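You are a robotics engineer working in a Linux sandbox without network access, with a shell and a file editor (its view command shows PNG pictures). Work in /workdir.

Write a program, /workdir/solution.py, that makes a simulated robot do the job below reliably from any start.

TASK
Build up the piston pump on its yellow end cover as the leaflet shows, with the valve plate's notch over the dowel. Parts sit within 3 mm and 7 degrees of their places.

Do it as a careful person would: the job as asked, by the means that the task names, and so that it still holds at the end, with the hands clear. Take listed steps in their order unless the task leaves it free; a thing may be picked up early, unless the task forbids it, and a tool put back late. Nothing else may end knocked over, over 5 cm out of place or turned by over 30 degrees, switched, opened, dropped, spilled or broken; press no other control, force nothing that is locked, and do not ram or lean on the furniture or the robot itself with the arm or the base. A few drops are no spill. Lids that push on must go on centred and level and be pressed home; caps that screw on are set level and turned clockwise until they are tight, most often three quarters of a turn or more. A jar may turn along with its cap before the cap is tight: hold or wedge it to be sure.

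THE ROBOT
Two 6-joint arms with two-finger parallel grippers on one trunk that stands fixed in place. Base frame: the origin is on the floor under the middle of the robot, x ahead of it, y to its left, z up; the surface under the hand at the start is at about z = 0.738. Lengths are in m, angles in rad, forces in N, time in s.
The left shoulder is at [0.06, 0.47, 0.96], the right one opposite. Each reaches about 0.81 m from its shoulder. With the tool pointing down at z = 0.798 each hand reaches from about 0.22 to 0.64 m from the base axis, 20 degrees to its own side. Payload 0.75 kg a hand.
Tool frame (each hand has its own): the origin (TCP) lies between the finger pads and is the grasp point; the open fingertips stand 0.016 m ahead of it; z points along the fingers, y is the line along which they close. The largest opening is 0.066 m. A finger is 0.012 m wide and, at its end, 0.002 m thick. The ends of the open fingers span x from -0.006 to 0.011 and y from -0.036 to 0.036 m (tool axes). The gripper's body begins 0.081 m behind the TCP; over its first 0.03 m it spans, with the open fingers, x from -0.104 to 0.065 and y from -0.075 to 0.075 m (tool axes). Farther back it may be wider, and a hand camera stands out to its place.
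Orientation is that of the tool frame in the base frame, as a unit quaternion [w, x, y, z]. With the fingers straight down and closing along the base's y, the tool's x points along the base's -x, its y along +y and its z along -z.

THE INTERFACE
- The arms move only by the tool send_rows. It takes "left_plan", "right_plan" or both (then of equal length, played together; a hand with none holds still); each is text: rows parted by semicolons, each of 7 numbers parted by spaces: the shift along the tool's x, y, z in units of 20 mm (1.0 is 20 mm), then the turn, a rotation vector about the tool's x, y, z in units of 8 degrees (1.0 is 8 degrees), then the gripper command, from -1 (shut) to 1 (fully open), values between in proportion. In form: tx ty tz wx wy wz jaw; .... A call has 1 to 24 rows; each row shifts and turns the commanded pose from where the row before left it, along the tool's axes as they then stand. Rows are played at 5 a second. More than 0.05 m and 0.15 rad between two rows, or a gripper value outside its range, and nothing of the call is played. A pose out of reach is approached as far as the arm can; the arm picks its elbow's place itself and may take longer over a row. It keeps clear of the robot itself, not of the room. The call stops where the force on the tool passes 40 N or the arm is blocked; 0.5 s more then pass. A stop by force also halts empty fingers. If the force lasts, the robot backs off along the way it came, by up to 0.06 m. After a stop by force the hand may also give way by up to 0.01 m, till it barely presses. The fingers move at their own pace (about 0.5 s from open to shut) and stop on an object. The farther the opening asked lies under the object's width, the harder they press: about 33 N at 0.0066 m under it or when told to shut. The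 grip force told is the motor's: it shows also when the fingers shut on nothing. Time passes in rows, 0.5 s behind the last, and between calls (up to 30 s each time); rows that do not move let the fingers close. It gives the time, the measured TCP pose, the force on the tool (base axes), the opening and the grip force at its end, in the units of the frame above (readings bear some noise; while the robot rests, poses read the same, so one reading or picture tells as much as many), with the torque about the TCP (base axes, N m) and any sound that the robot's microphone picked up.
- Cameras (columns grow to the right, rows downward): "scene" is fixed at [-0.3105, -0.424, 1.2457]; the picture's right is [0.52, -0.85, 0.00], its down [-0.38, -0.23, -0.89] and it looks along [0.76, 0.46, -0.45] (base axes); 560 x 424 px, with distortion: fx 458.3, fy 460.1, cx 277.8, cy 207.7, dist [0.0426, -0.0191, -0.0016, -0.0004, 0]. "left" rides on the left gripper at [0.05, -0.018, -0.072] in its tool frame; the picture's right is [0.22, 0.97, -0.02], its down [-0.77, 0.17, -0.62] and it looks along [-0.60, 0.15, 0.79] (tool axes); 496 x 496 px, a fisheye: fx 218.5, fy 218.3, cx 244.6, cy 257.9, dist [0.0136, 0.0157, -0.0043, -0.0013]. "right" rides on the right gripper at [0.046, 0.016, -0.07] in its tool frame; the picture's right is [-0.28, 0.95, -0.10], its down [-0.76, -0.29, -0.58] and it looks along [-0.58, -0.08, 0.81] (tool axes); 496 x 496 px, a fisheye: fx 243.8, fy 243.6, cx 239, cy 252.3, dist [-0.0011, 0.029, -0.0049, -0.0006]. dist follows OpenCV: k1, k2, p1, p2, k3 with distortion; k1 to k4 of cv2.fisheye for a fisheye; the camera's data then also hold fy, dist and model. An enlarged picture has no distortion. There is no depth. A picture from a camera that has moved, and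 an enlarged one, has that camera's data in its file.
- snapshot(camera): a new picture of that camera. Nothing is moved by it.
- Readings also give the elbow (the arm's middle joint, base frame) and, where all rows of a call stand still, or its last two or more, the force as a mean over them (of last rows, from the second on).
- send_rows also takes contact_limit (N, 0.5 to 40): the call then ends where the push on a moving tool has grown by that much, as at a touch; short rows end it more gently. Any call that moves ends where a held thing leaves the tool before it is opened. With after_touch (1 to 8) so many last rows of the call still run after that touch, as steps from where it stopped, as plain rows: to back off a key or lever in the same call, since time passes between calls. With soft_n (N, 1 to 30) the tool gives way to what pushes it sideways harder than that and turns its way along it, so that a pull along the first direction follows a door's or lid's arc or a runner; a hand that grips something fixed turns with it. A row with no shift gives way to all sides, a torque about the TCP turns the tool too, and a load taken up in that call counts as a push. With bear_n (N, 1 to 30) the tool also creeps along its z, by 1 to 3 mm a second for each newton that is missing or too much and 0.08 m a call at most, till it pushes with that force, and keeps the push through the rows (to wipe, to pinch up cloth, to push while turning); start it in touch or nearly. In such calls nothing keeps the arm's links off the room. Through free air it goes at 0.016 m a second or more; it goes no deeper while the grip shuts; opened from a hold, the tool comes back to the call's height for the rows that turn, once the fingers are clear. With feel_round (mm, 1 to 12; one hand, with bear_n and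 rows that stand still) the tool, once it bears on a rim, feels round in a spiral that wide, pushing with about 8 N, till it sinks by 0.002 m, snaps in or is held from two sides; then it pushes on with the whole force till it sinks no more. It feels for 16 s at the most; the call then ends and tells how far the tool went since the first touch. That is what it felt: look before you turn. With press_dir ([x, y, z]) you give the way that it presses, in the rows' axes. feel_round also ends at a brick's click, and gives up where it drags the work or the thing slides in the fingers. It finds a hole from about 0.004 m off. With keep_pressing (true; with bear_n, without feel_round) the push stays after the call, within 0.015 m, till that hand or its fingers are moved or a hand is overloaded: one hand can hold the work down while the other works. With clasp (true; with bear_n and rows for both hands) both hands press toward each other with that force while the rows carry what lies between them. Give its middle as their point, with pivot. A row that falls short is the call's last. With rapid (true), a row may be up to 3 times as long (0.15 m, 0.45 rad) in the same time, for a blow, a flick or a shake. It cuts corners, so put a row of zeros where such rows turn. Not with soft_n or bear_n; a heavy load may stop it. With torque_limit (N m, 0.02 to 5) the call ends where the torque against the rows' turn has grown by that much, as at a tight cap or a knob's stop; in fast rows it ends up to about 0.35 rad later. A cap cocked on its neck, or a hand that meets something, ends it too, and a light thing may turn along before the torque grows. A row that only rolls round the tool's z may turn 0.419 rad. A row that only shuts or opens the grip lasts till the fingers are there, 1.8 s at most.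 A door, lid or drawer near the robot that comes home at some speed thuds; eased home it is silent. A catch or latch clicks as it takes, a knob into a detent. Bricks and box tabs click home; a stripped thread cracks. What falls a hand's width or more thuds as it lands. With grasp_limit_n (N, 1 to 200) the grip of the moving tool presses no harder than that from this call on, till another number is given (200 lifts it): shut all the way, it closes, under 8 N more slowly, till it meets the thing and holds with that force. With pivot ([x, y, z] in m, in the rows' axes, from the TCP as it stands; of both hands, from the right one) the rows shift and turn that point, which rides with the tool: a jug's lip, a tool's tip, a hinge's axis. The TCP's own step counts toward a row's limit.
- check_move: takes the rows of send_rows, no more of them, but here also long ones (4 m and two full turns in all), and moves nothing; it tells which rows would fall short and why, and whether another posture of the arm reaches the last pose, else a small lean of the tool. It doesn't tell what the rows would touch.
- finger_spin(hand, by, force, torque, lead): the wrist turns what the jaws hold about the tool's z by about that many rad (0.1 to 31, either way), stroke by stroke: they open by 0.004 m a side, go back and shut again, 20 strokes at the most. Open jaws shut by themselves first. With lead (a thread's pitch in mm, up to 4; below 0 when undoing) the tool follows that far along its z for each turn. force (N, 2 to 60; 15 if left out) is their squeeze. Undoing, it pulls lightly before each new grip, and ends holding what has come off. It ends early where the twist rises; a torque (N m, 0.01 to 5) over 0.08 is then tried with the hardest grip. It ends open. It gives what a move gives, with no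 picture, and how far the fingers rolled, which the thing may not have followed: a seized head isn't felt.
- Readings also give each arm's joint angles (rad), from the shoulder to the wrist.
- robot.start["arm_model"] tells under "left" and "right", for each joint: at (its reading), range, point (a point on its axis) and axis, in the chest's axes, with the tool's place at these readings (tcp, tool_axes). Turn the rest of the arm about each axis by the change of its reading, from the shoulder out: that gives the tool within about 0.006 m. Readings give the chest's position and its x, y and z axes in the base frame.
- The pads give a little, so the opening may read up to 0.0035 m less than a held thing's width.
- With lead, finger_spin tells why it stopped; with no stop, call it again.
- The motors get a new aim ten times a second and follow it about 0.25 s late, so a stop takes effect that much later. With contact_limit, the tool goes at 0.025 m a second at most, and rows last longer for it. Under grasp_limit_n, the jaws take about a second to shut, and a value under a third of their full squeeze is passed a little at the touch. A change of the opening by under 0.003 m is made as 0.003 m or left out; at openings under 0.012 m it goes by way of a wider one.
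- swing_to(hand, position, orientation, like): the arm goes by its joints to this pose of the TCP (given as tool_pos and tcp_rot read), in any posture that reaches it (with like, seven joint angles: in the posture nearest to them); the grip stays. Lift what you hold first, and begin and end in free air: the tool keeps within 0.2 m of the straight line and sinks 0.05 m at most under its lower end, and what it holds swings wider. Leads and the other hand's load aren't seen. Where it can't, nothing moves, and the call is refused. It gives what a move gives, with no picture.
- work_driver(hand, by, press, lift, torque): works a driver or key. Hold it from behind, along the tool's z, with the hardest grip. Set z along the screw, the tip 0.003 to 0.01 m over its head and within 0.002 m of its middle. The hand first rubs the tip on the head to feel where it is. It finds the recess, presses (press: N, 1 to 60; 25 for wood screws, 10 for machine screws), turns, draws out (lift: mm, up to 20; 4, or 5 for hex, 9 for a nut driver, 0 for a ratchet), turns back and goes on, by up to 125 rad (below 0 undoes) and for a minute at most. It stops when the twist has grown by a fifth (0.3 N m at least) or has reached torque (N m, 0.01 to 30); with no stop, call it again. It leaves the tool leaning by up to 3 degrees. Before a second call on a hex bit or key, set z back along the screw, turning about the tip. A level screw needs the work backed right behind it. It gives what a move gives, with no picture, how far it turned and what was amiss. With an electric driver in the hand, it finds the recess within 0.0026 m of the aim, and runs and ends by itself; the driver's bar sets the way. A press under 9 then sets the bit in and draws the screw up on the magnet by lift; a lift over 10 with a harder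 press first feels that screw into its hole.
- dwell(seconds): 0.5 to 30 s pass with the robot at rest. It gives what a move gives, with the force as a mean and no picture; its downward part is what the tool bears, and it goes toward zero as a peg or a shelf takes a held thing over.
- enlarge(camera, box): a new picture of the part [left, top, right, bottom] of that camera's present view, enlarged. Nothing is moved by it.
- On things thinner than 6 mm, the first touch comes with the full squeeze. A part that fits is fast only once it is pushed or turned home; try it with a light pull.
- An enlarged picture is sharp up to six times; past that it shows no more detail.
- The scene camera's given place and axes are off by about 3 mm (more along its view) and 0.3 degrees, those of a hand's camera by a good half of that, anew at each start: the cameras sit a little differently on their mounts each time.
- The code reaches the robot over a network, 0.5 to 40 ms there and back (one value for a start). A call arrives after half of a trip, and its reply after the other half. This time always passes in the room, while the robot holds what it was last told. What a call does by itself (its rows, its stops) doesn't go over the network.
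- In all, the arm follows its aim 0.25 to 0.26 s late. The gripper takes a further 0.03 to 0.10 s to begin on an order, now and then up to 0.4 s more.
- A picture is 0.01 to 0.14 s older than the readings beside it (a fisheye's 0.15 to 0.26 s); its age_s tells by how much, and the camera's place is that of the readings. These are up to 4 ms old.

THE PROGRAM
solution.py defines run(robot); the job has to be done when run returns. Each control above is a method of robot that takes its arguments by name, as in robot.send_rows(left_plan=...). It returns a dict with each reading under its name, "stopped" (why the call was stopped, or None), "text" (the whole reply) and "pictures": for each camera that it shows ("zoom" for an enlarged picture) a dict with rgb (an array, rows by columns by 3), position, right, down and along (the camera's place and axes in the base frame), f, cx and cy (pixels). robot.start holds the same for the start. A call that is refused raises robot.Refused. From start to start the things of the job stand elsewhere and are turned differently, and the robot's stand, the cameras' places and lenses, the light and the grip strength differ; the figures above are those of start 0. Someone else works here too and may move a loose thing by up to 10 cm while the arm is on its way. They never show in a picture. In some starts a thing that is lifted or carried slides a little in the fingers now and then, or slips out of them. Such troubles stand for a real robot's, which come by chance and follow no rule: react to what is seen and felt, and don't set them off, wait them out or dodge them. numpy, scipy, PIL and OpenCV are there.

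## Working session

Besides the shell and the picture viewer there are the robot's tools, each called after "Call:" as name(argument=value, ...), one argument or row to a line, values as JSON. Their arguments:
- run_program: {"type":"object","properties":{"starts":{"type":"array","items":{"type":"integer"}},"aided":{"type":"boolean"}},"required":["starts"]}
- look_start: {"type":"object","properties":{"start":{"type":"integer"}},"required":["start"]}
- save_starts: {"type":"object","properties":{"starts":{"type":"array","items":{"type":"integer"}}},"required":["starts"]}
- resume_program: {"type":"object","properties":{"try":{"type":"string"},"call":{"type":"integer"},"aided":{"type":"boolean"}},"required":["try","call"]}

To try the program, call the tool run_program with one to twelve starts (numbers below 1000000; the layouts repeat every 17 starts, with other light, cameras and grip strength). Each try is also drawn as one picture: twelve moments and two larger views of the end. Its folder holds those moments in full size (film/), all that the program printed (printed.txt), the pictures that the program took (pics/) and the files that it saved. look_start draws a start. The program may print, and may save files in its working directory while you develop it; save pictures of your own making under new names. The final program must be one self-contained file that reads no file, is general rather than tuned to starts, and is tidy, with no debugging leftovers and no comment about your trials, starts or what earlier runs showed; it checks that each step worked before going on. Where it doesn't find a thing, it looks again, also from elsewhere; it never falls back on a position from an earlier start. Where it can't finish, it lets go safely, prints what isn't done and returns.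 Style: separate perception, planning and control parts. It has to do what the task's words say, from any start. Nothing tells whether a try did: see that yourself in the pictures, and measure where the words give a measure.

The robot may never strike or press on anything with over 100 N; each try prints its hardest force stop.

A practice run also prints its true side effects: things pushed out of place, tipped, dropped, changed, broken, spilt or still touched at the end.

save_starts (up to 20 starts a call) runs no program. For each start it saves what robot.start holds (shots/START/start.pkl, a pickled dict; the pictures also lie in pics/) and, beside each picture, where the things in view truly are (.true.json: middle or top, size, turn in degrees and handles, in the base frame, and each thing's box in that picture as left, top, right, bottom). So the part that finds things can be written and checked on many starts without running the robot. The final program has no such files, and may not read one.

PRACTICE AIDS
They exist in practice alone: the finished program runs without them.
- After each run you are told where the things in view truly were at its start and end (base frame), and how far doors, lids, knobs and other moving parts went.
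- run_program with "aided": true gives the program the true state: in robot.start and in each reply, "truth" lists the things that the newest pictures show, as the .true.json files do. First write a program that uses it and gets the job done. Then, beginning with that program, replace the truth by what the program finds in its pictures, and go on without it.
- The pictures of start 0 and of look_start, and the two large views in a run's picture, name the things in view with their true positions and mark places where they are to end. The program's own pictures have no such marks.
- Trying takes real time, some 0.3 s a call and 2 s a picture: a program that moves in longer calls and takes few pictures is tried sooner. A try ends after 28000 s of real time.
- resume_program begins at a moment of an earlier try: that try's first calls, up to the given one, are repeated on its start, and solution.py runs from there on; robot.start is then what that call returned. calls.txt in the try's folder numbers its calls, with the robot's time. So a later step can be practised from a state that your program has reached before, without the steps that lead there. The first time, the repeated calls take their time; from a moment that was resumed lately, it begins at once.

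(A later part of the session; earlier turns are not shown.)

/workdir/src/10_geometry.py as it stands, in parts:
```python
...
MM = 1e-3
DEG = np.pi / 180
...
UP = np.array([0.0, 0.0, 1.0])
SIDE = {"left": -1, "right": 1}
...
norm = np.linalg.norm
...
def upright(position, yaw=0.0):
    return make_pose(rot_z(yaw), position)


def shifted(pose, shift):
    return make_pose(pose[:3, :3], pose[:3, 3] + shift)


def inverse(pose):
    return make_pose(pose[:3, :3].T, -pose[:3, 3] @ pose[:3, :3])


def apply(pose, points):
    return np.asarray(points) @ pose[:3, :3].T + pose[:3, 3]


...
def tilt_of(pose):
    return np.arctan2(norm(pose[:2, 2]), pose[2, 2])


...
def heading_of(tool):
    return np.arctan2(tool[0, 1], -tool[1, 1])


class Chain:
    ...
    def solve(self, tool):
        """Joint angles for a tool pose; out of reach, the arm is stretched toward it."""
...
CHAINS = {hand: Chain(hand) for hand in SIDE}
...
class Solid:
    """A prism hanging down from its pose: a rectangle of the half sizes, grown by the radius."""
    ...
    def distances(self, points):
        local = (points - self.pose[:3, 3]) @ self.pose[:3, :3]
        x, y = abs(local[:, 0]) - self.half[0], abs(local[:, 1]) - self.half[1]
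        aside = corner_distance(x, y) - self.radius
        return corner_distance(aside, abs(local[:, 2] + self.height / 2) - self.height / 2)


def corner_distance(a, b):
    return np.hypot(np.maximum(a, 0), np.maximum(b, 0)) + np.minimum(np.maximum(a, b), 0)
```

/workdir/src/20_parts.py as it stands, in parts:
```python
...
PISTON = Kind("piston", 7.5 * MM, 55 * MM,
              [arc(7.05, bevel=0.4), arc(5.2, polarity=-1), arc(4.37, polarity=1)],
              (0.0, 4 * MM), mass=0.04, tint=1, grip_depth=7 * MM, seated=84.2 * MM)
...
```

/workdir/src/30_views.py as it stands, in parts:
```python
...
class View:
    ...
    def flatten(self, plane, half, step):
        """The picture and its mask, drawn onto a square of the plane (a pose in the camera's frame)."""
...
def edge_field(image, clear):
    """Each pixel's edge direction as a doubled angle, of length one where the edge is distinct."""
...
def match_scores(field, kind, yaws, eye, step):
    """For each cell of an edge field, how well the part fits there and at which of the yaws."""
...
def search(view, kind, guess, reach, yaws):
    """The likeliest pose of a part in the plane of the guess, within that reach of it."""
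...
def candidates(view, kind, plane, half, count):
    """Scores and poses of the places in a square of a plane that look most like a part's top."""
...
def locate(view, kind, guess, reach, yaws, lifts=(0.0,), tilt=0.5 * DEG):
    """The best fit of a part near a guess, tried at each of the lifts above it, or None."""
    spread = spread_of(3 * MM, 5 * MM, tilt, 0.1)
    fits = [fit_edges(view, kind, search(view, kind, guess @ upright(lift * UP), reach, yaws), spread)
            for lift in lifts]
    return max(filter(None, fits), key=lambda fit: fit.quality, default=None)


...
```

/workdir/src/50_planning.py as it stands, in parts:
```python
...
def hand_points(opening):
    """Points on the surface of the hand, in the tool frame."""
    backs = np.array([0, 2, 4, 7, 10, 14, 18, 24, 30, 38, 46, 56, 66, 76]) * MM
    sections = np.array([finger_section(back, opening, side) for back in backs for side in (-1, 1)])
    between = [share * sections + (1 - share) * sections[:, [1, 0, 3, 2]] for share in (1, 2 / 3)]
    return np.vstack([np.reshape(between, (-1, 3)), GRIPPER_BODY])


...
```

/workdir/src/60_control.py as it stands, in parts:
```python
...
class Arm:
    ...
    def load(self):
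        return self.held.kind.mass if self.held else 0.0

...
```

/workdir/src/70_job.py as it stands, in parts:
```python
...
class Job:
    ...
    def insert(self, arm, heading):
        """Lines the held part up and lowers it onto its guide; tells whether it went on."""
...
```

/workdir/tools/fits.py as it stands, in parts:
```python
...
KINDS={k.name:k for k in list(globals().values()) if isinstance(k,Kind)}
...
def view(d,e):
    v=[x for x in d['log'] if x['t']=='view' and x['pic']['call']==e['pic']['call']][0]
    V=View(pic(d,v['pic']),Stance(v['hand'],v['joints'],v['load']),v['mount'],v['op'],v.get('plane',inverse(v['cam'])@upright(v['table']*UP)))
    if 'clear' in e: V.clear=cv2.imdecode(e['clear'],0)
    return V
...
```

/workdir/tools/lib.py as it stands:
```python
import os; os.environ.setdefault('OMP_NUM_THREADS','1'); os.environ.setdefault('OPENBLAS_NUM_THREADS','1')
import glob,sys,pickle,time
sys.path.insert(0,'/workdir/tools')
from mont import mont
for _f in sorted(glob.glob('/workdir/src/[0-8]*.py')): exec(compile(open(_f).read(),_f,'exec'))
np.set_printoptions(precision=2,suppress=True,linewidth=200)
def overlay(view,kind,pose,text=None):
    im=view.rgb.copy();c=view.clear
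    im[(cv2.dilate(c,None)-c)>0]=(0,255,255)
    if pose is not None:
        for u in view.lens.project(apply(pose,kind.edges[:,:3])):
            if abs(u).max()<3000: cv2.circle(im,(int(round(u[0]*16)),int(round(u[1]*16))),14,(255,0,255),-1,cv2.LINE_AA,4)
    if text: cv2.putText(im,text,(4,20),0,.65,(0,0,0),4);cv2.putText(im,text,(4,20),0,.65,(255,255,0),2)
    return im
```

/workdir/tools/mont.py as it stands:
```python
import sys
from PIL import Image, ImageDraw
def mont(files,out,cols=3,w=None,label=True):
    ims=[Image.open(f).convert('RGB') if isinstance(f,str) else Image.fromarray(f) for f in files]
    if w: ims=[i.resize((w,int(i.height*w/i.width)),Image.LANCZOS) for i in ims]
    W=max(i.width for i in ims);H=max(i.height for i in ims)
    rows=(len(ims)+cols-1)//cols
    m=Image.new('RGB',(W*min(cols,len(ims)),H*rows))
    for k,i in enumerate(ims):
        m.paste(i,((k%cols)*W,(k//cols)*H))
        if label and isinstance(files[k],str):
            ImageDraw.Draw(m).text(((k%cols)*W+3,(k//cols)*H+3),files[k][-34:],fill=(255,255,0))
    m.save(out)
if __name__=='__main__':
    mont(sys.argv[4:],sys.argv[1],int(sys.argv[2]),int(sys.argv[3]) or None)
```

```bash
cd /workdir && cat > exp/plat.py <<'E'
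import sys; sys.path.insert(0,'tools')
from lib import *
import re
D=pickle.load(open('runs/015_start1/probe.pkl','rb'))
P=hand_points(.066);hit=[];free=[]
for h,b,t in D:
    m=re.search(r"row 8 \(row 8: the arm would meet the robot's body; short by ([\d.]+)",t)
    if m: hit.append((h,shifted(b,float(m[1])*UP)))
    elif 'every row' in t: free.append((h,b))
    else: print(t[:150])
print(len(hit),len(free))
def dist(T,x,z,P=P):
    p=apply(T,P);d=corner_distance(p[:,0]-x,p[:,2]-z);return d.min(),P[d.argmin()],p[d.argmin()]
for x in (.15,.16,.17,.18,.19):
  for z in (.82,.83,.84,.85):
    a=np.array([dist(T,x,z)[0] for h,T in hit])/MM;f=np.array([dist(T,x,z)[0] for h,T in free])/MM
    print(x,z,np.percentile(a,[0,10,50,90,100]),np.percentile(f,[0,2,10]))
for h,T in hit:
    d=dist(T,.17,.84)
    if abs(d[0])>.012: print(h,'%.0f'%(d[0]/MM),d[1]/MM,d[2]/MM,'%.0f %.0f'%(heading_of(T)/DEG,180-tilt_of(T)/DEG),CHAINS[h].solve(T))
E
python3 exp/plat.py
```

```text
right hand would fall short: row 5, 6 (row 5: the arm would meet the robot's body; short by 0.012 m and 0.105 rad; another posture of the arm reaches 
left hand would fall short: row 3, 4, 5, 6, 7, 8 (row 3: the arm would meet the robot's body; short by 0.008 m and 0.087 rad; no clear posture reaches
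left hand would fall short: row 4, 5, 6, 8 (row 4: the arm would meet the robot's body; short by 0.031 m and 0.279 rad; no clear posture reaches the l
left hand would fall short: row 5, 8 (row 5: the arm would meet the robot's body; short by 0.003 m and 0.052 rad; no clear posture reaches the last po
left hand would fall short: row 3, 4, 5, 6, 7, 8 (row 3: the arm would meet the robot's body; short by 0.016 m and 0.175 rad; no clear posture reaches
right hand would fall short: row 5, 6, 7, 8 (row 5: the arm would meet the robot's body; short by 0.026 m and 0.227 rad; no clear posture reaches the 
left hand would fall short: row 3, 4, 5, 6, 7, 8 (row 3: the arm would meet the robot's body; short by 0.02 m and 0.209 rad; no clear posture reaches 
right hand would fall short: row 4, 5, 8 (row 4: the arm would meet the robot's body; short by 0.008 m and 0.052 rad; no clear posture reaches the las
right hand would fall short: row 4, 5, 6, 7, 8 (row 4: the arm would meet the robot's body; short by 0.01 m and 0.105 rad; no clear posture reaches th
left hand would fall short: row 3, 4, 5, 6, 7 (row 3: the arm would meet the robot's body; short by 0.025 m and 0.262 rad; another posture of the arm 
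left hand would fall short: row 4, 5, 6, 7, 8 (row 4: the arm would meet the robot's body; short by 0.053 m and 0.646 rad; no clear posture reaches th
left hand would fall short: row 3, 4, 5, 6, 7, 8 (row 3: the arm would meet the robot's body; short by 0.026 m and 0.244 rad; no clear posture reaches
left hand would fall short: row 3, 4, 5, 6, 7, 8 (row 3: the arm would meet the robot's body; short by 0.023 m and 0.244 rad; no clear posture reaches
left hand would fall short: row 4, 5, 6, 8 (row 4: the arm would meet the robot's body; short by 0.014 m and 0.244 rad; no clear posture reaches the l
right hand would fall short: row 5, 6, 8 (row 5: the arm would meet the robot's body; short by 0.055 m and 0.89 rad; no clear posture reaches the last
left hand would fall short: row 4, 5, 6, 7, 8 (row 4: the arm would meet the robot's body; short by 0.011 m and 0.157 rad; no clear posture reaches th
left hand would fall short: row 3, 4, 5, 6, 8 (row 3: the arm would meet the robot's body; short by 0.035 m and 0.401 rad; no clear posture reaches th
left hand would fall short: row 7, 8 (row 7: the arm would meet the robot's body; short by 0.008 m and 0.052 rad; no clear posture reaches the last po
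left hand would fall short: row 4, 5, 6, 7, 8 (row 4: the arm would meet the robot's body; short by 0.071 m and 0.768 rad; no clear posture reaches th
left hand would fall short: row 4, 5, 6, 7, 8 (row 4: the arm would meet the robot's body; short by 0.022 m and 0.262 rad; no clear posture reaches th
173 207
0.15 0.82 [-1.9   5.21 21.49 33.72 77.14] [ 0.46 15.59 24.02]
0.15 0.83 [-11.9   -3.39  16.74  29.81  67.14] [-2.54 13.8  23.03]
0.15 0.84 [-21.89 -12.25  12.3   25.64  57.14] [-3.39 13.79 22.94]
0.15 0.85 [-31.4  -22.     8.17  23.09  47.14] [-4.24 13.22 22.94]
0.16 0.82 [-1.9   3.64 13.8  27.85 77.14] [ 0.46  6.14 14.13]
0.16 0.83 [-11.9   -4.82   8.91  20.72  67.14] [-9.54  3.8  13.08]
0.16 0.84 [-21.9  -13.39   4.18  17.5   57.14] [-12.54   3.8   12.94]
0.16 0.85 [-31.89 -22.25   0.33  14.73  47.14] [-13.39   3.49  12.94]
0.17 0.82 [-5.47  1.61  8.09 23.79 77.14] [-4.41 -1.37  5.4 ]
0.17 0.83 [-11.9   -6.36   1.55  16.19  67.14] [-9.54 -4.26  3.24]
0.17 0.84 [-21.9  -14.82  -2.2    8.36  57.14] [-19.54  -6.2    2.98]
0.17 0.85 [-31.9  -23.39  -6.05   5.82  47.14] [-22.54  -6.51   2.94]
0.18 0.82 [-8.98 -3.    3.26 21.96 77.14] [-10.85  -6.7   -3.04]
0.18 0.83 [-15.47  -8.39  -2.9   12.54  67.14] [-14.41 -11.37  -4.6 ]
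0.18 0.84 [-21.9  -16.36  -8.45   3.1   57.14] [-19.54 -14.26  -6.89]
0.18 0.85 [-31.9  -24.82 -12.2   -2.15  47.14] [-29.54 -16.2   -7.02]
0.19 0.82 [-17.78 -10.43   0.39  21.51  77.14] [-16.1  -14.06  -9.04]
0.19 0.83 [-18.98 -13.    -6.82  11.96  67.14] [-20.85 -16.7  -13.04]
0.19 0.84 [-25.47 -18.39 -12.9    2.25  57.14] [-24.41 -21.37 -14.6 ]
0.19 0.85 [-31.9  -26.36 -18.45  -7.01  47.14] [-29.54 -24.26 -16.89]
right -14 [-113.  -23.  -95.] [ 131.07 -177.8   826.45] -21 51 [ 1.38  0.23  2.38 -1.06  1.08 -0.61]
right -16 [-113.  -23.  -95.] [ 142.27 -146.37  824.16] -4 54 [ 1.36  0.3   2.27 -1.29  0.98 -0.7 ]
right 28 [-2.32 36.12 12.  ] [ 191.03 -470.35  858.87] -43 18 [ 0.56 -0.55  2.79 -0.4   0.86 -1.58]
left 33 [-113.  -23.  -95.] [146.75 381.64 873.48] 66 45 [ 0.7  -0.33  2.81 -0.85  1.13 -0.72]
left -13 [-113.  -23.  -95.] [141.62 285.03 827.35] 52 40 [ 1.02  0.1   2.61 -0.85  0.92 -0.51]
left -17 [-113.  -23.  -95.] [ 98.2  -54.87 822.9 ] 12 9 [ 1.32  0.95  1.1  -0.18  1.08 -1.52]
left -12 [-113.  -23.  -95.] [127.3  173.06 827.89] -2 26 [ 1.21  0.39  2.13 -0.81  0.59 -1.3 ]
left -13 [-113.  -23.  -95.] [122.63 240.69 826.57] -22 55 [ 1.43  0.17  2.5  -1.71  0.79 -0.59]
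right 57 [-113.  -23.  -95.] [ 162.75 -388.49  897.14] -22 49 [ 0.6  -0.61  2.86 -1.18  0.74 -1.29]
right -17 [-113.  -23.  -95.] [150.45 -92.18 823.32] 10 47 [ 1.31  0.42  2.03 -1.28  0.76 -0.99]
left -14 [-113.  -23.  -95.] [ 99.95 155.79 826.11] 30 42 [ 1.38  0.34  2.17 -0.81  1.08 -0.68]
left -21 [-113.  -23.  -95.] [131.51 -60.94 819.  ] -6 33 [ 1.38  1.01  0.91 -0.62  1.12 -1.62]
left -13 [-113.  -23.  -95.] [ 78.9  105.6  827.48] 4 27 [ 1.38  0.48  1.94 -0.7   0.79 -1.17]
right 53 [-113.  -23.  -95.] [ 128.96 -355.75  893.43] -24 47 [ 0.99 -0.59  2.87 -1.01  1.   -1.1 ]
right -19 [-113.  -23.  -95.] [ 65.78 -73.63 820.9 ] 17 48 [ 1.55  0.44  2.01 -1.24  0.85 -0.94]
left -18 [-113.   -11.5  -95. ] [146.16 116.81 822.26] -40 37 [ 1.32  0.48  1.93 -1.14  0.4  -1.52]
left -18 [-113.  -23.  -95.] [143.56  36.88 821.9 ] 57 50 [ 1.36  0.65  1.6  -0.57  1.6  -0.58]
right -13 [-113.  -23.  -95.] [  77.94 -129.58  826.76] 3 36 [ 1.42  0.33  2.21 -1.01  0.75 -0.96]
left -16 [-113.  -23.  -95.] [ 90.2  -78.57 823.62] 10 14 [ 1.36  1.04  0.9  -0.26  1.2  -1.51]
right -12 [-113.    0.  -95.] [ 151.87 -314.77  827.84] -43 51 [ 1.09  0.03  2.72 -1.04  1.05 -0.44]
right 23 [-12.2  46.  -14. ] [ 188.43 -448.6   854.15] -62 26 [ 0.66 -0.22  2.72 -0.63  0.84 -0.92]
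left 26 [-113.  -23.  -95.] [ 83.73 307.99 866.09] 46 52 [ 1.41 -0.14  2.67 -0.71  1.33 -0.5 ]
left -16 [-113.   23.  -95.] [153.92 -55.37 821.58] -6 25 [ 1.27  0.87  1.2  -0.49  0.96 -1.7 ]
right -12 [-113.  -23. -105.] [ 154.38 -117.75  827.85] 51 44 [ 1.24  0.43  2.02 -1.83  0.24 -1.06]
left 24 [-0.8 33.  16. ] [169.63 451.01 864.46] -100 17 [-0.23 -0.46  2.69  0.31  1.05  0.99]
right -13 [ 68.  35. -68.] [157.06 -82.06 823.06] -166 8 [1.1  0.62 1.81 0.15 0.82 0.75]
right -13 [-113.  -23.  -95.] [  93.77 -147.67  826.99] -12 34 [ 1.36  0.28  2.3  -0.91  0.79 -0.84]
left -17 [-113.  -23.  -95.] [150.44 -30.13 822.84] 15 11 [ 1.22  0.9   1.2  -0.23  1.04 -1.54]
left -22 [-113.  -23.  -95.] [128.11 -64.01 818.1 ] 0 48 [ 1.45  0.97  0.97 -0.89  1.24 -1.36]
right 21 [-113.    0.  -95.] [ 163.81 -326.77  861.02] -60 44 [ 0.9  -0.17  2.73 -0.82  1.1  -0.61]
right -21 [-113.  -23.  -95.] [ 99.57  38.9  818.6 ] 23 43 [ 1.45  0.74  1.42 -0.96  0.81 -1.46]
right 26 [-3.46 37.26  9.  ] [ 189.04 -434.71  858.39] -41 16 [ 0.73 -0.45  2.74 -0.37  0.86 -1.46]
right -12 [-113.   23. -105.] [154.74 -85.37 827.69] -59 54 [ 1.31  0.54  1.81 -0.62  1.55 -0.54]
right -20 [-113.  -23.  -95.] [150.39   4.48 819.76] 7 53 [ 1.4   0.64  1.63 -1.18  0.97 -1.09]
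right -13 [-113.  -23.  -95.] [ 157.19 -258.28  826.3 ] 20 52 [ 1.11  0.09  2.64 -2.04  0.66 -0.48]
left -15 [-113.  -23.  -95.] [ 97.06 188.36 825.02] -27 45 [ 1.47  0.29  2.28 -1.47  0.65 -0.86]
right 39 [ -0.8 -34.6  16. ] [ 170.9  -489.02  878.68] 79 20 [-0.64 -0.47  2.65  0.34  1.13  0.95]
left -18 [-113.  -23.  -95.] [123.31  97.93 821.76] -20 40 [ 1.39  0.52  1.86 -1.07  0.68 -1.25]
right -13 [-113.   23.  -95.] [ 156.9  -193.79  826.99] -35 26 [ 1.04  0.31  2.28 -0.73  0.73 -0.9 ]
left -16 [-113.  -23.  -95.] [128.48 107.35 823.72] -3 29 [ 1.28  0.52  1.87 -0.77  0.72 -1.32]
left -14 [-113.   23.  -95.] [151.22  95.53 825.83] -25 10 [ 1.13  0.64  1.74 -0.2   0.63 -2.29]
left 26 [ -7.64 -41.44  -2.  ] [189.38 473.69 857.22] 56 20 [ 0.5  -0.4   2.77 -0.5   0.81 -1.31]
right -17 [-113.  -23.  -95.] [126.44  39.47 823.33] -16 20 [ 1.3   0.74  1.48 -0.42  0.97 -1.3 ]
left 50 [-113.  -23.  -95.] [ 94.14 387.53 889.81] 12 35 [ 0.95 -0.5   2.85 -0.9   0.74 -1.31]
right 55 [-113.  -23.  -95.] [  90.72 -328.66  895.3 ] -20 44 [ 1.32 -0.54  2.84 -0.87  1.14 -0.97]
right -15 [-113.  -23.  -95.] [137.72 -40.26 824.9 ] 19 18 [ 1.22  0.68  1.61 -0.38  0.69 -1.98]
right -13 [-113.  -23. -105.] [157.37  32.37 825.9 ] 5 47 [ 1.35  0.73  1.44 -1.01  0.97 -1.26]
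right 43 [-113.    11.5  -95. ] [ 167.7  -441.56  882.78] -51 41 [ 0.18 -0.44  2.84 -1.12  0.69 -1.2 ]
left 40 [ -6.12 -39.92   2.  ] [195.66 453.88 871.21] 29 30 [ 0.94 -0.54  2.84 -0.69  0.9  -1.25]
```

```bash
cd /workdir && cat >> exp/plat.py <<'E'
print('=====')
def room(h,T):
    s=CHAINS[h].shoulder
    S=[Solid(upright((0,0,.836)),.3,half=(.174,.7)),Solid(upright((*s[:2],.876)),.1,.14),Solid(upright((*s[:2],1.1)),.3,.11)]
    p=apply(T,P);return min(x.distances(p).min() for x in S)
a=np.array([room(h,T) for h,T in hit])/MM;f=np.array([room(h,T) for h,T in free])/MM
print(np.percentile(a,[0,10,50,80,90,95,100]),np.percentile(f,[0,2,10,20,30]))
for h,T in hit:
    if room(h,T)>.002: d=dist(T,.17,.84);print(h,'%.0f'%(room(h,T)/MM),d[1]/MM,d[2]/MM,'%.0f %.0f'%(heading_of(T)/DEG,180-tilt_of(T)/DEG),CHAINS[h].solve(T))
E
python3 exp/plat.py | sed -n '/=====/,$p'
```

```text
=====
[-52.45 -23.76  -6.75  -1.56   0.15   1.26   2.21] [-39.36 -23.98  -3.4    2.06   8.96]
left 2 [ 19.32 -52.08 -30.  ] [173.76 253.32 839.14] 102 23 [ 1.01  0.33  2.14 -0.15  1.05 -0.25]
right 2 [ 21.52  55.88 -40.  ] [ 174.08 -365.53  841.6 ] -133 17 [ 0.52  0.11  2.54 -0.12  0.79 -0.19]
```

```bash
cd /workdir && cat exp/prop.py; python3 - <<'E'
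import sys; sys.path.insert(0,'tools')
from fits import *
ims=[]
for r in ('013_start1','013_start2'):
    d=load(r)
    V=[e for e in d['log'] if e['t']=='view' and e['pic']['cam']!='zoom']
    for e in [V[i] for i in (1,2,5,6)]:
        v=view(d,e);ims.append(overlay(v,None,None,'%s %d'%(r,e['pic']['call'])));print(e['cam'][:3,3])
mont(ims,'v/a.png',4,496)
E
```

```text
import sys,re; sys.path[:0]=['/workdir/tools']
from fits import *
KN={'pump end cover':COVER,'valve plate':VALVE,'retainer plate':RETAINER,'thrust plate':THRUST,'cylinder barrel':BARREL,'barrel spring':SPRING,'ball guide':GUIDE,'drive shaft':SHAFT,'pump piston':PISTON}
R={k:[] for k in KN.values()};C={k:[] for k in KN.values()};t0=time.time()
for s in(0,3,8,10):
    d=load(f'012_start{s}');T=[e for e in d['log'] if e['t']=='truth'][0]['truth'];T=[(KN[t['name']],np.array([*t['centre'][:2],t['foot_top_z'][0]+KN[t['name']].height])) for t in T if t['name'] in KN]
    off=d['things'][0][1][:3,3]-[p for k,p in T if k is COVER][0]
    for e in [e for e in d['log'] if e['t']=='view' and e['pic']['cam']!='zoom'][1:]:
        v=view(d,e);cam=e['cam']
        for k in R:
            z=e['table']+np.mean(k.supports)+k.height;h=cam[2,3]-z;step=max(k.radius/24,h/300);plane=upright([*cam[:2,3],z]);loc=inverse(cam)@plane
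            im,cl=v.flatten(loc,.85*h+k.radius,step);sc,_=match_scores(edge_field(im,cl),k,all_yaws(k,15*DEG),h*UP,step);n=len(sc)//2
            P=[(apply(plane,[(c-n)*step,(r-n)*step,0]),sc[r,c]) for r,c in peaks(sc,40,k.radius/step)]
            false=[s_ for p,s_ in P if not any(kk is k and norm((q+off-p)[:2])<.012 for kk,q in T)]
            for kk,q in T:
                q=q+off
                if kk is k and norm((q-cam[:3,3])[:2])<.75*h and v.shows(apply(inverse(cam),q+cylinder_points(k.radius,0))).mean()>.9:
                    m=[s_ for p,s_ in P if norm((q-p)[:2])<.012];m=m[0] if m else 0;R[k].append('%.2f/%d'%(m,sum(f>m for f in false)))
                    C[k].append(cv2.resize(v.flatten(inverse(cam)@upright(q),k.radius*2,k.radius/12)[0],(70,70)).astype(np.uint8))
for k in R: print(k.name,*R[k][:40])
print(time.time()-t0)
mont([im for k in(SPRING,GUIDE,SHAFT,THRUST,PISTON) for im in (C[k]+[C[k][0]*0]*(-len(C[k])%20))[:60]],'v/a.png',20)
[ 0.37 -0.12  1.06]
[ 0.36 -0.35  1.05]
[0.37 0.12 1.05]
[0.36 0.35 1.06]
[ 0.37 -0.12  1.05]
[ 0.36 -0.35  1.05]
[0.37 0.12 1.05]
[0.36 0.35 1.05]
```

View /workdir/v/a.png

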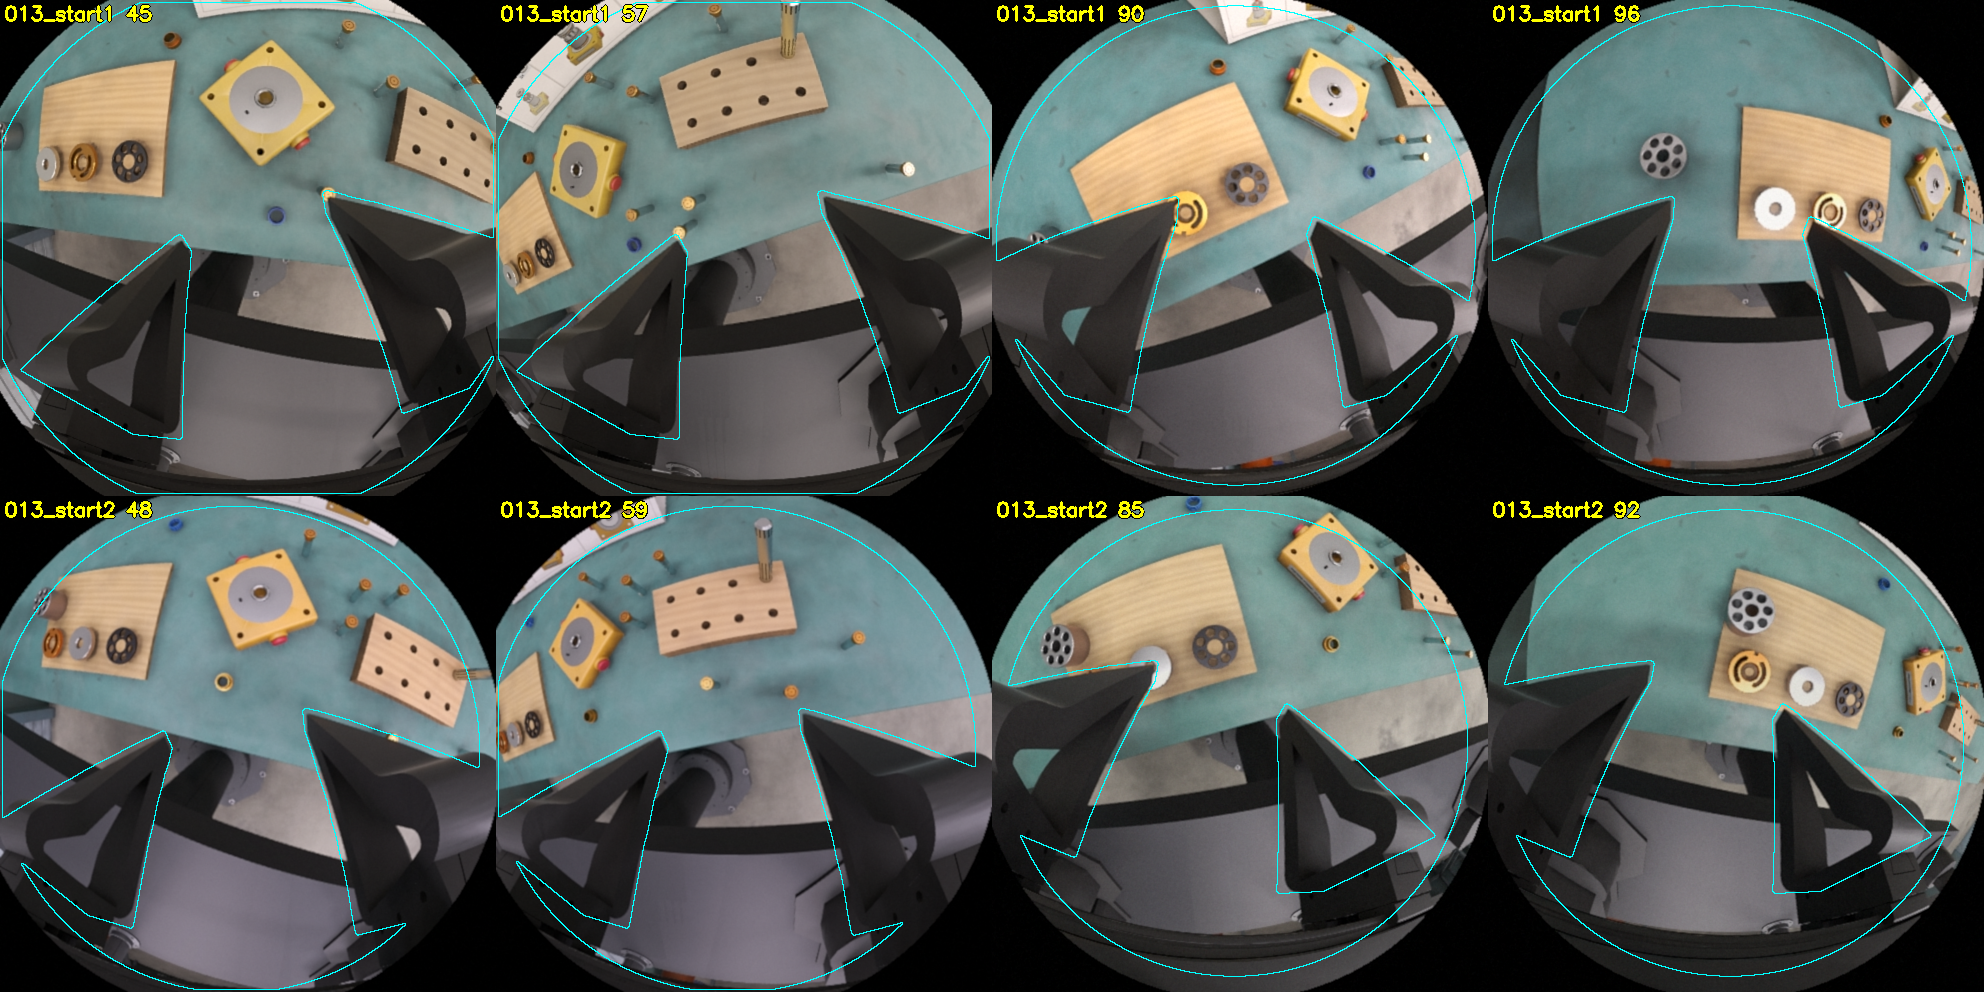

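```bash
cd /workdir && awk '$1>=57 && $1<=66' runs/013_start2/trace.txt | cut -c1-120; python3 - <<'E'
import sys; sys.path.insert(0,'tools')
from fits import *
ims=[]
for r,c in (('013_start1',57),('013_start2',59)):
    d=load(r)
    e=[e for e in d['log'] if e['t']=='view' and e['pic']['call']==c][0]
    v=view(d,e);cam=e['cam'];k=PISTON
    plane=inverse(cam)@upright([*cam[:2,3],e['table']+.002+k.height])
    for s,p in candidates(v,k,plane,.7*(cam[2,3]-e['table']),16): print('%.2f'%s,(cam@p)[:3,3]/MM)
    im,cl=v.flatten(plane,.22,norm(plane[:3,3])/300);ims.append(im.astype(np.uint8))
    sc,_=match_scores(edge_field(im,cl),k,[0],inverse(plane)[:3,3],norm(plane[:3,3])/300);ims.append(np.dstack([np.clip(sc*400,0,255).astype(np.uint8)]*3))
mont(ims,'v/b.png',4,480)
E
python3 tools/fits.py 013_start2,013_start1 'c>56 and c<66'
```

```text
  60   67.2   fit r piston q0.05 [-1.47 -1.7   1.03] [ 0.01 -0.02 -0.  ]
  61   67.2   fit r piston q0.06 [-0.81  0.08 -2.58] [-0.01  0.   -0.  ]
  62   67.2   fit r drive shaft q0.12 [-1.09  0.58 -1.49] [-0.04 -0.03 -0.  ]
  63   67.2   fit r drive shaft q0.27 [ 7.12  6.17 -8.13] [-0.21  0.37  0.  ]
  64   70.3     follow [ 560.5  -347.38  968.32] [-4.32 -4.97 -2.62]
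  64   70.3     open 66.0 -> 65.9
0.82 [ 474.08 -317.92  803.29]
0.81 [ 429.   -317.08  803.29]
0.67 [ 327.97 -488.23  803.29]
0.65 [ 555.9  -339.62  803.29]
0.62 [ 348.85 -250.29  803.29]
0.58 [ 445.7  -168.47  803.29]
0.55 [ 496.62 -220.23  803.29]
0.54 [ 356.36 -173.48  803.29]
0.53 [ 322.13 -228.58  803.29]
0.88 [ 491.99 -288.26  799.23]
0.88 [ 448.91 -366.14  799.23]
0.88 [ 448.08 -328.03  799.23]
0.88 [ 491.16 -250.14  799.23]
0.88 [ 445.59 -251.8   799.23]
0.86 [ 446.42 -289.91  799.23]
0.86 [ 492.82 -326.37  799.23]
0.70 [ 413.28 -459.77  799.23]
0.67 [ 358.59 -372.77  799.23]
0.59 [ 378.48 -280.8   799.23]
0.57 [ 488.68 -183.03  799.23]
0.40 [ 511.05 -381.06  799.23]
10
```

```bash
cd /workdir && python3 - <<'E'
import sys; sys.path.insert(0,'tools')
from fits import *
d=load('013_start1');ims=[]
for c in (97,99):
  e=[e for e in d['log'] if e['t']=='fit' and e['pic']['call']==c][0];v=view(d,e);print(e['pic'],e['cam'][:3,3],(e['cam']@e['guess'])[:3,3])
  for l in (-20,-15,-10,-4.5,0):
    f=locate(v,KINDS[e['kind']],e['guess'],e['reach'],e['yaws'],(l*MM,),3*DEG);P=e['cam']@f.pose;print(l,f.quality,P[:3,3]/MM,P[:2,2]/DEG)
    if l==-10: ims.append(overlay(v,KINDS[e['kind']],f.pose))
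for r in (1,2,3,5):
  d=load('013_start%d'%r)
  for h in SIDE: e=d['errors'][h];print(r,h,e[:6]/DEG,e[6:12]/DEG,e[12:15]/MM,e[15:18]/DEG,e[18:21]/MM,e[21:]/DEG)
mont(ims,'v/a.png',2)
E
```

```text
{'position': array([0.36, 0.35, 1.06]), 'right': array([ 0.09, -0.99,  0.14]), 'down': array([-0.97, -0.06,  0.25]), 'along': array([-0.24, -0.16, -0.96]), 'f': 1327.4, 'cx': 710.1, 'cy': 845.1, 'age_s': 0.209, 'call': 97, 'cam': 'zoom'} [0.36 0.35 1.06] [0.39 0.4  0.79]
-20 0.5358032378580324 [394.45 405.89 788.18] [-0.16  0.5 ]
-15 0.5812577833125778 [394.43 405.87 788.4 ] [0.13 0.51]
-10 0.6339663760896638 [394.49 405.96 788.19] [-0.16 -0.22]
-4.5 0.43651930261519306 [394.15 405.39 789.25] [-1.06 -1.94]
0 0.6312266500622665 [394.48 405.94 788.25] [-0.16 -0.21]
{'position': array([0.36, 0.35, 1.06]), 'right': array([ 0.09, -0.99,  0.14]), 'down': array([-0.97, -0.06,  0.25]), 'along': array([-0.24, -0.16, -0.96]), 'f': 1331.2, 'cx': -13.9, 'cy': 479.2, 'age_s': 0.21, 'call': 99, 'cam': 'zoom'} [0.36 0.35 1.06] [0.34 0.25 0.77]
-20 0.6570896101879173 [342.09 252.23 767.43] [0.06 1.09]
-15 0.6713775430967541 [342.11 252.34 767.63] [0.03 0.1 ]
-10 0.6713775430967541 [342.11 252.36 767.7 ] [0.02 0.05]
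-4.5 0.9714241341823264 [342.39 253.93 771.68] [ 0.64 -0.65]
0 1.0 [342.4  253.91 771.82] [0.03 0.03]
1 left [ 0.22  0.24 -0.07 -1.19  1.    1.95] [ 0.   -0.    0.05 -0.    0.1  -0.  ] [-0.73  1.7   1.19] [-0.19 -0.01  0.02] [ 0.11 -0.54 -1.22] [ 0.01 -0.11 -0.01]
1 right [ 0.5   0.41 -0.38 -0.82  0.74  1.74] [ 0.   -0.   -0.02  0.03 -0.03  0.  ] [-2.01 -1.12 -0.34] [ 0.02 -0.12  0.06] [-0.11  0.53  0.73] [-0.08 -0.06  0.03]
2 left [ 1.32  0.21 -0.88 -3.43 -0.71 -1.05] [ 0.    0.01 -0.02 -0.13 -0.08 -0.  ] [-0.93  0.94  1.15] [-0.1  -0.03  0.03] [-0.42 -2.24 -2.07] [ 0.54  0.01 -0.08]
2 right [ 0.22  0.09  0.16 -1.79 -0.65  5.42] [ 0.    0.02  0.03 -0.09 -0.13 -0.  ] [ 0.13 -0.97 -0.65] [0.13 0.07 0.08] [0.43 2.24 1.76] [-0.09 -0.23  0.01]
3 left [-0.32 -0.23  0.2   0.64 -0.75 -2.8 ] [ 0.    0.    0.01  0.13 -0.08  0.01] [-1.89 -0.06 -0.35] [ 0.1  -0.13  0.04] [0.06 0.51 0.88] [-0.03  0.21  0.02]
3 right [-0.16 -0.17 -0.    0.77 -0.92  1.66] [ 0.    0.02  0.04  0.03 -0.04  0.  ] [1.48 1.41 0.62] [ 0.01  0.1  -0.  ] [-0.06 -0.51 -1.25] [-0.05  0.02 -0.01]
5 left [-0.16 -0.06 -0.07  1.46  0.45 -3.92] [ 0.    0.    0.02  0.11 -0.05 -0.  ] [-0.88  0.85  0.86] [-0.14 -0.02  0.06] [-0.16  1.64 -1.99] [-0.23  0.09  0.01]
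5 right [-0.58 -0.11  0.17  1.25  1.88  0.35] [ 0.    0.02 -0.01  0.25  0.17 -0.  ] [ 1.26  1.73 -0.14] [-0.13  0.09 -0.01] [ 0.16 -1.64  2.23] [ 0.02 -0.05 -0.04]
```

```bash
cd /workdir && tail -32 runs/013_start2/trace.txt | cut -c1-140 | head -22; grep -E "CHECKPOINT|INSERT" runs/013_start2/trace.txt; python3 - <<'E'
import sys; sys.path.insert(0,'tools')
from fits import *
ims=[]
for r in ('013_start2','013_start3','013_start5'):
    d=load(r)
    F=[e for e in d['log'] if e['t']=='fit' and e['kind'] in('spring','ball guide') and e['pic']['call']>250]
    for e in (F if r=='013_start2' else F[-1:]): ims.append(overlay(view(d,e),KINDS[e['kind']],e['pose'],'%s %d %s %.2f'%(r[-1],e['pic']['call'],e['kind'],e['q'] or 0)))
mont(ims,'v/a.png',4,400)
E
```

```text
 548  599.0     step [ 1.21  0.17 -0.05] [ 0.17 -0.34 -0.38] [0. 0. 1.] [-0.06 -0.26 -2.51] 0.60
 548  599.0 INSERT ball guide True
 549  600.3     open 32.0 -> 32.6
 550  601.7     follow [487.74 -71.4  880.01] [-0.26  0.07 -0.36]
 551  603.0     follow [487.47 -71.33 924.65] [ 0.08 -0.97 -0.74]
 552  604.3     follow [433.15 -58.73 924.65] [-0.26 -0.96  3.49]
 553  605.4     follow [433.15 -58.73 915.48] [ 0.21 -0.55  0.55]
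 554  606.6     open 66.0 -> 65.9
 556  607.3   fit r end cover q1.00 [-0.16 -0.27  0.24] [ 0.03 -0.05 -0.03]
 556  607.3   rec end cover [493.94 -69.45 774.86] -140.6 dz 0.1
 557  607.3   fit r ball guide q0.44 [-1.21  0.08  4.1 ] [-0.14  0.15 -0.  ]
 557  607.3 TROUBLE the ball guide is not on its seat
 557  607.3 Traceback (most recent call last):
  File "solution.py", line 1798, in run
    try: _run(_Robot(robot))
         ~~~~^^^^^^^^^^^^^^^
  File "solution.py", line 1731, in run
    job.assemble()
    ~~~~~~~~~~~~^^
  File "solution.py", line 1712, in assemble
    self.fit(kind)
    ~~~~~~~~^^^^^^
 168  148.4 CHECKPOINT valve plate
 220  216.5 INSERT valve plate False
 251  249.5 INSERT valve plate False
 269  266.6 INSERT valve plate True
 276  272.4 CHECKPOINT drive shaft
 321  334.2 INSERT drive shaft False
 347  360.8 INSERT drive shaft True
 354  366.8 CHECKPOINT cylinder barrel
 402  440.5 INSERT cylinder barrel True
 409  446.1 CHECKPOINT spring
 443  482.9 INSERT spring False
 481  524.8 INSERT spring True
 490  533.2 CHECKPOINT ball guide
 548  599.0 INSERT ball guide True
```

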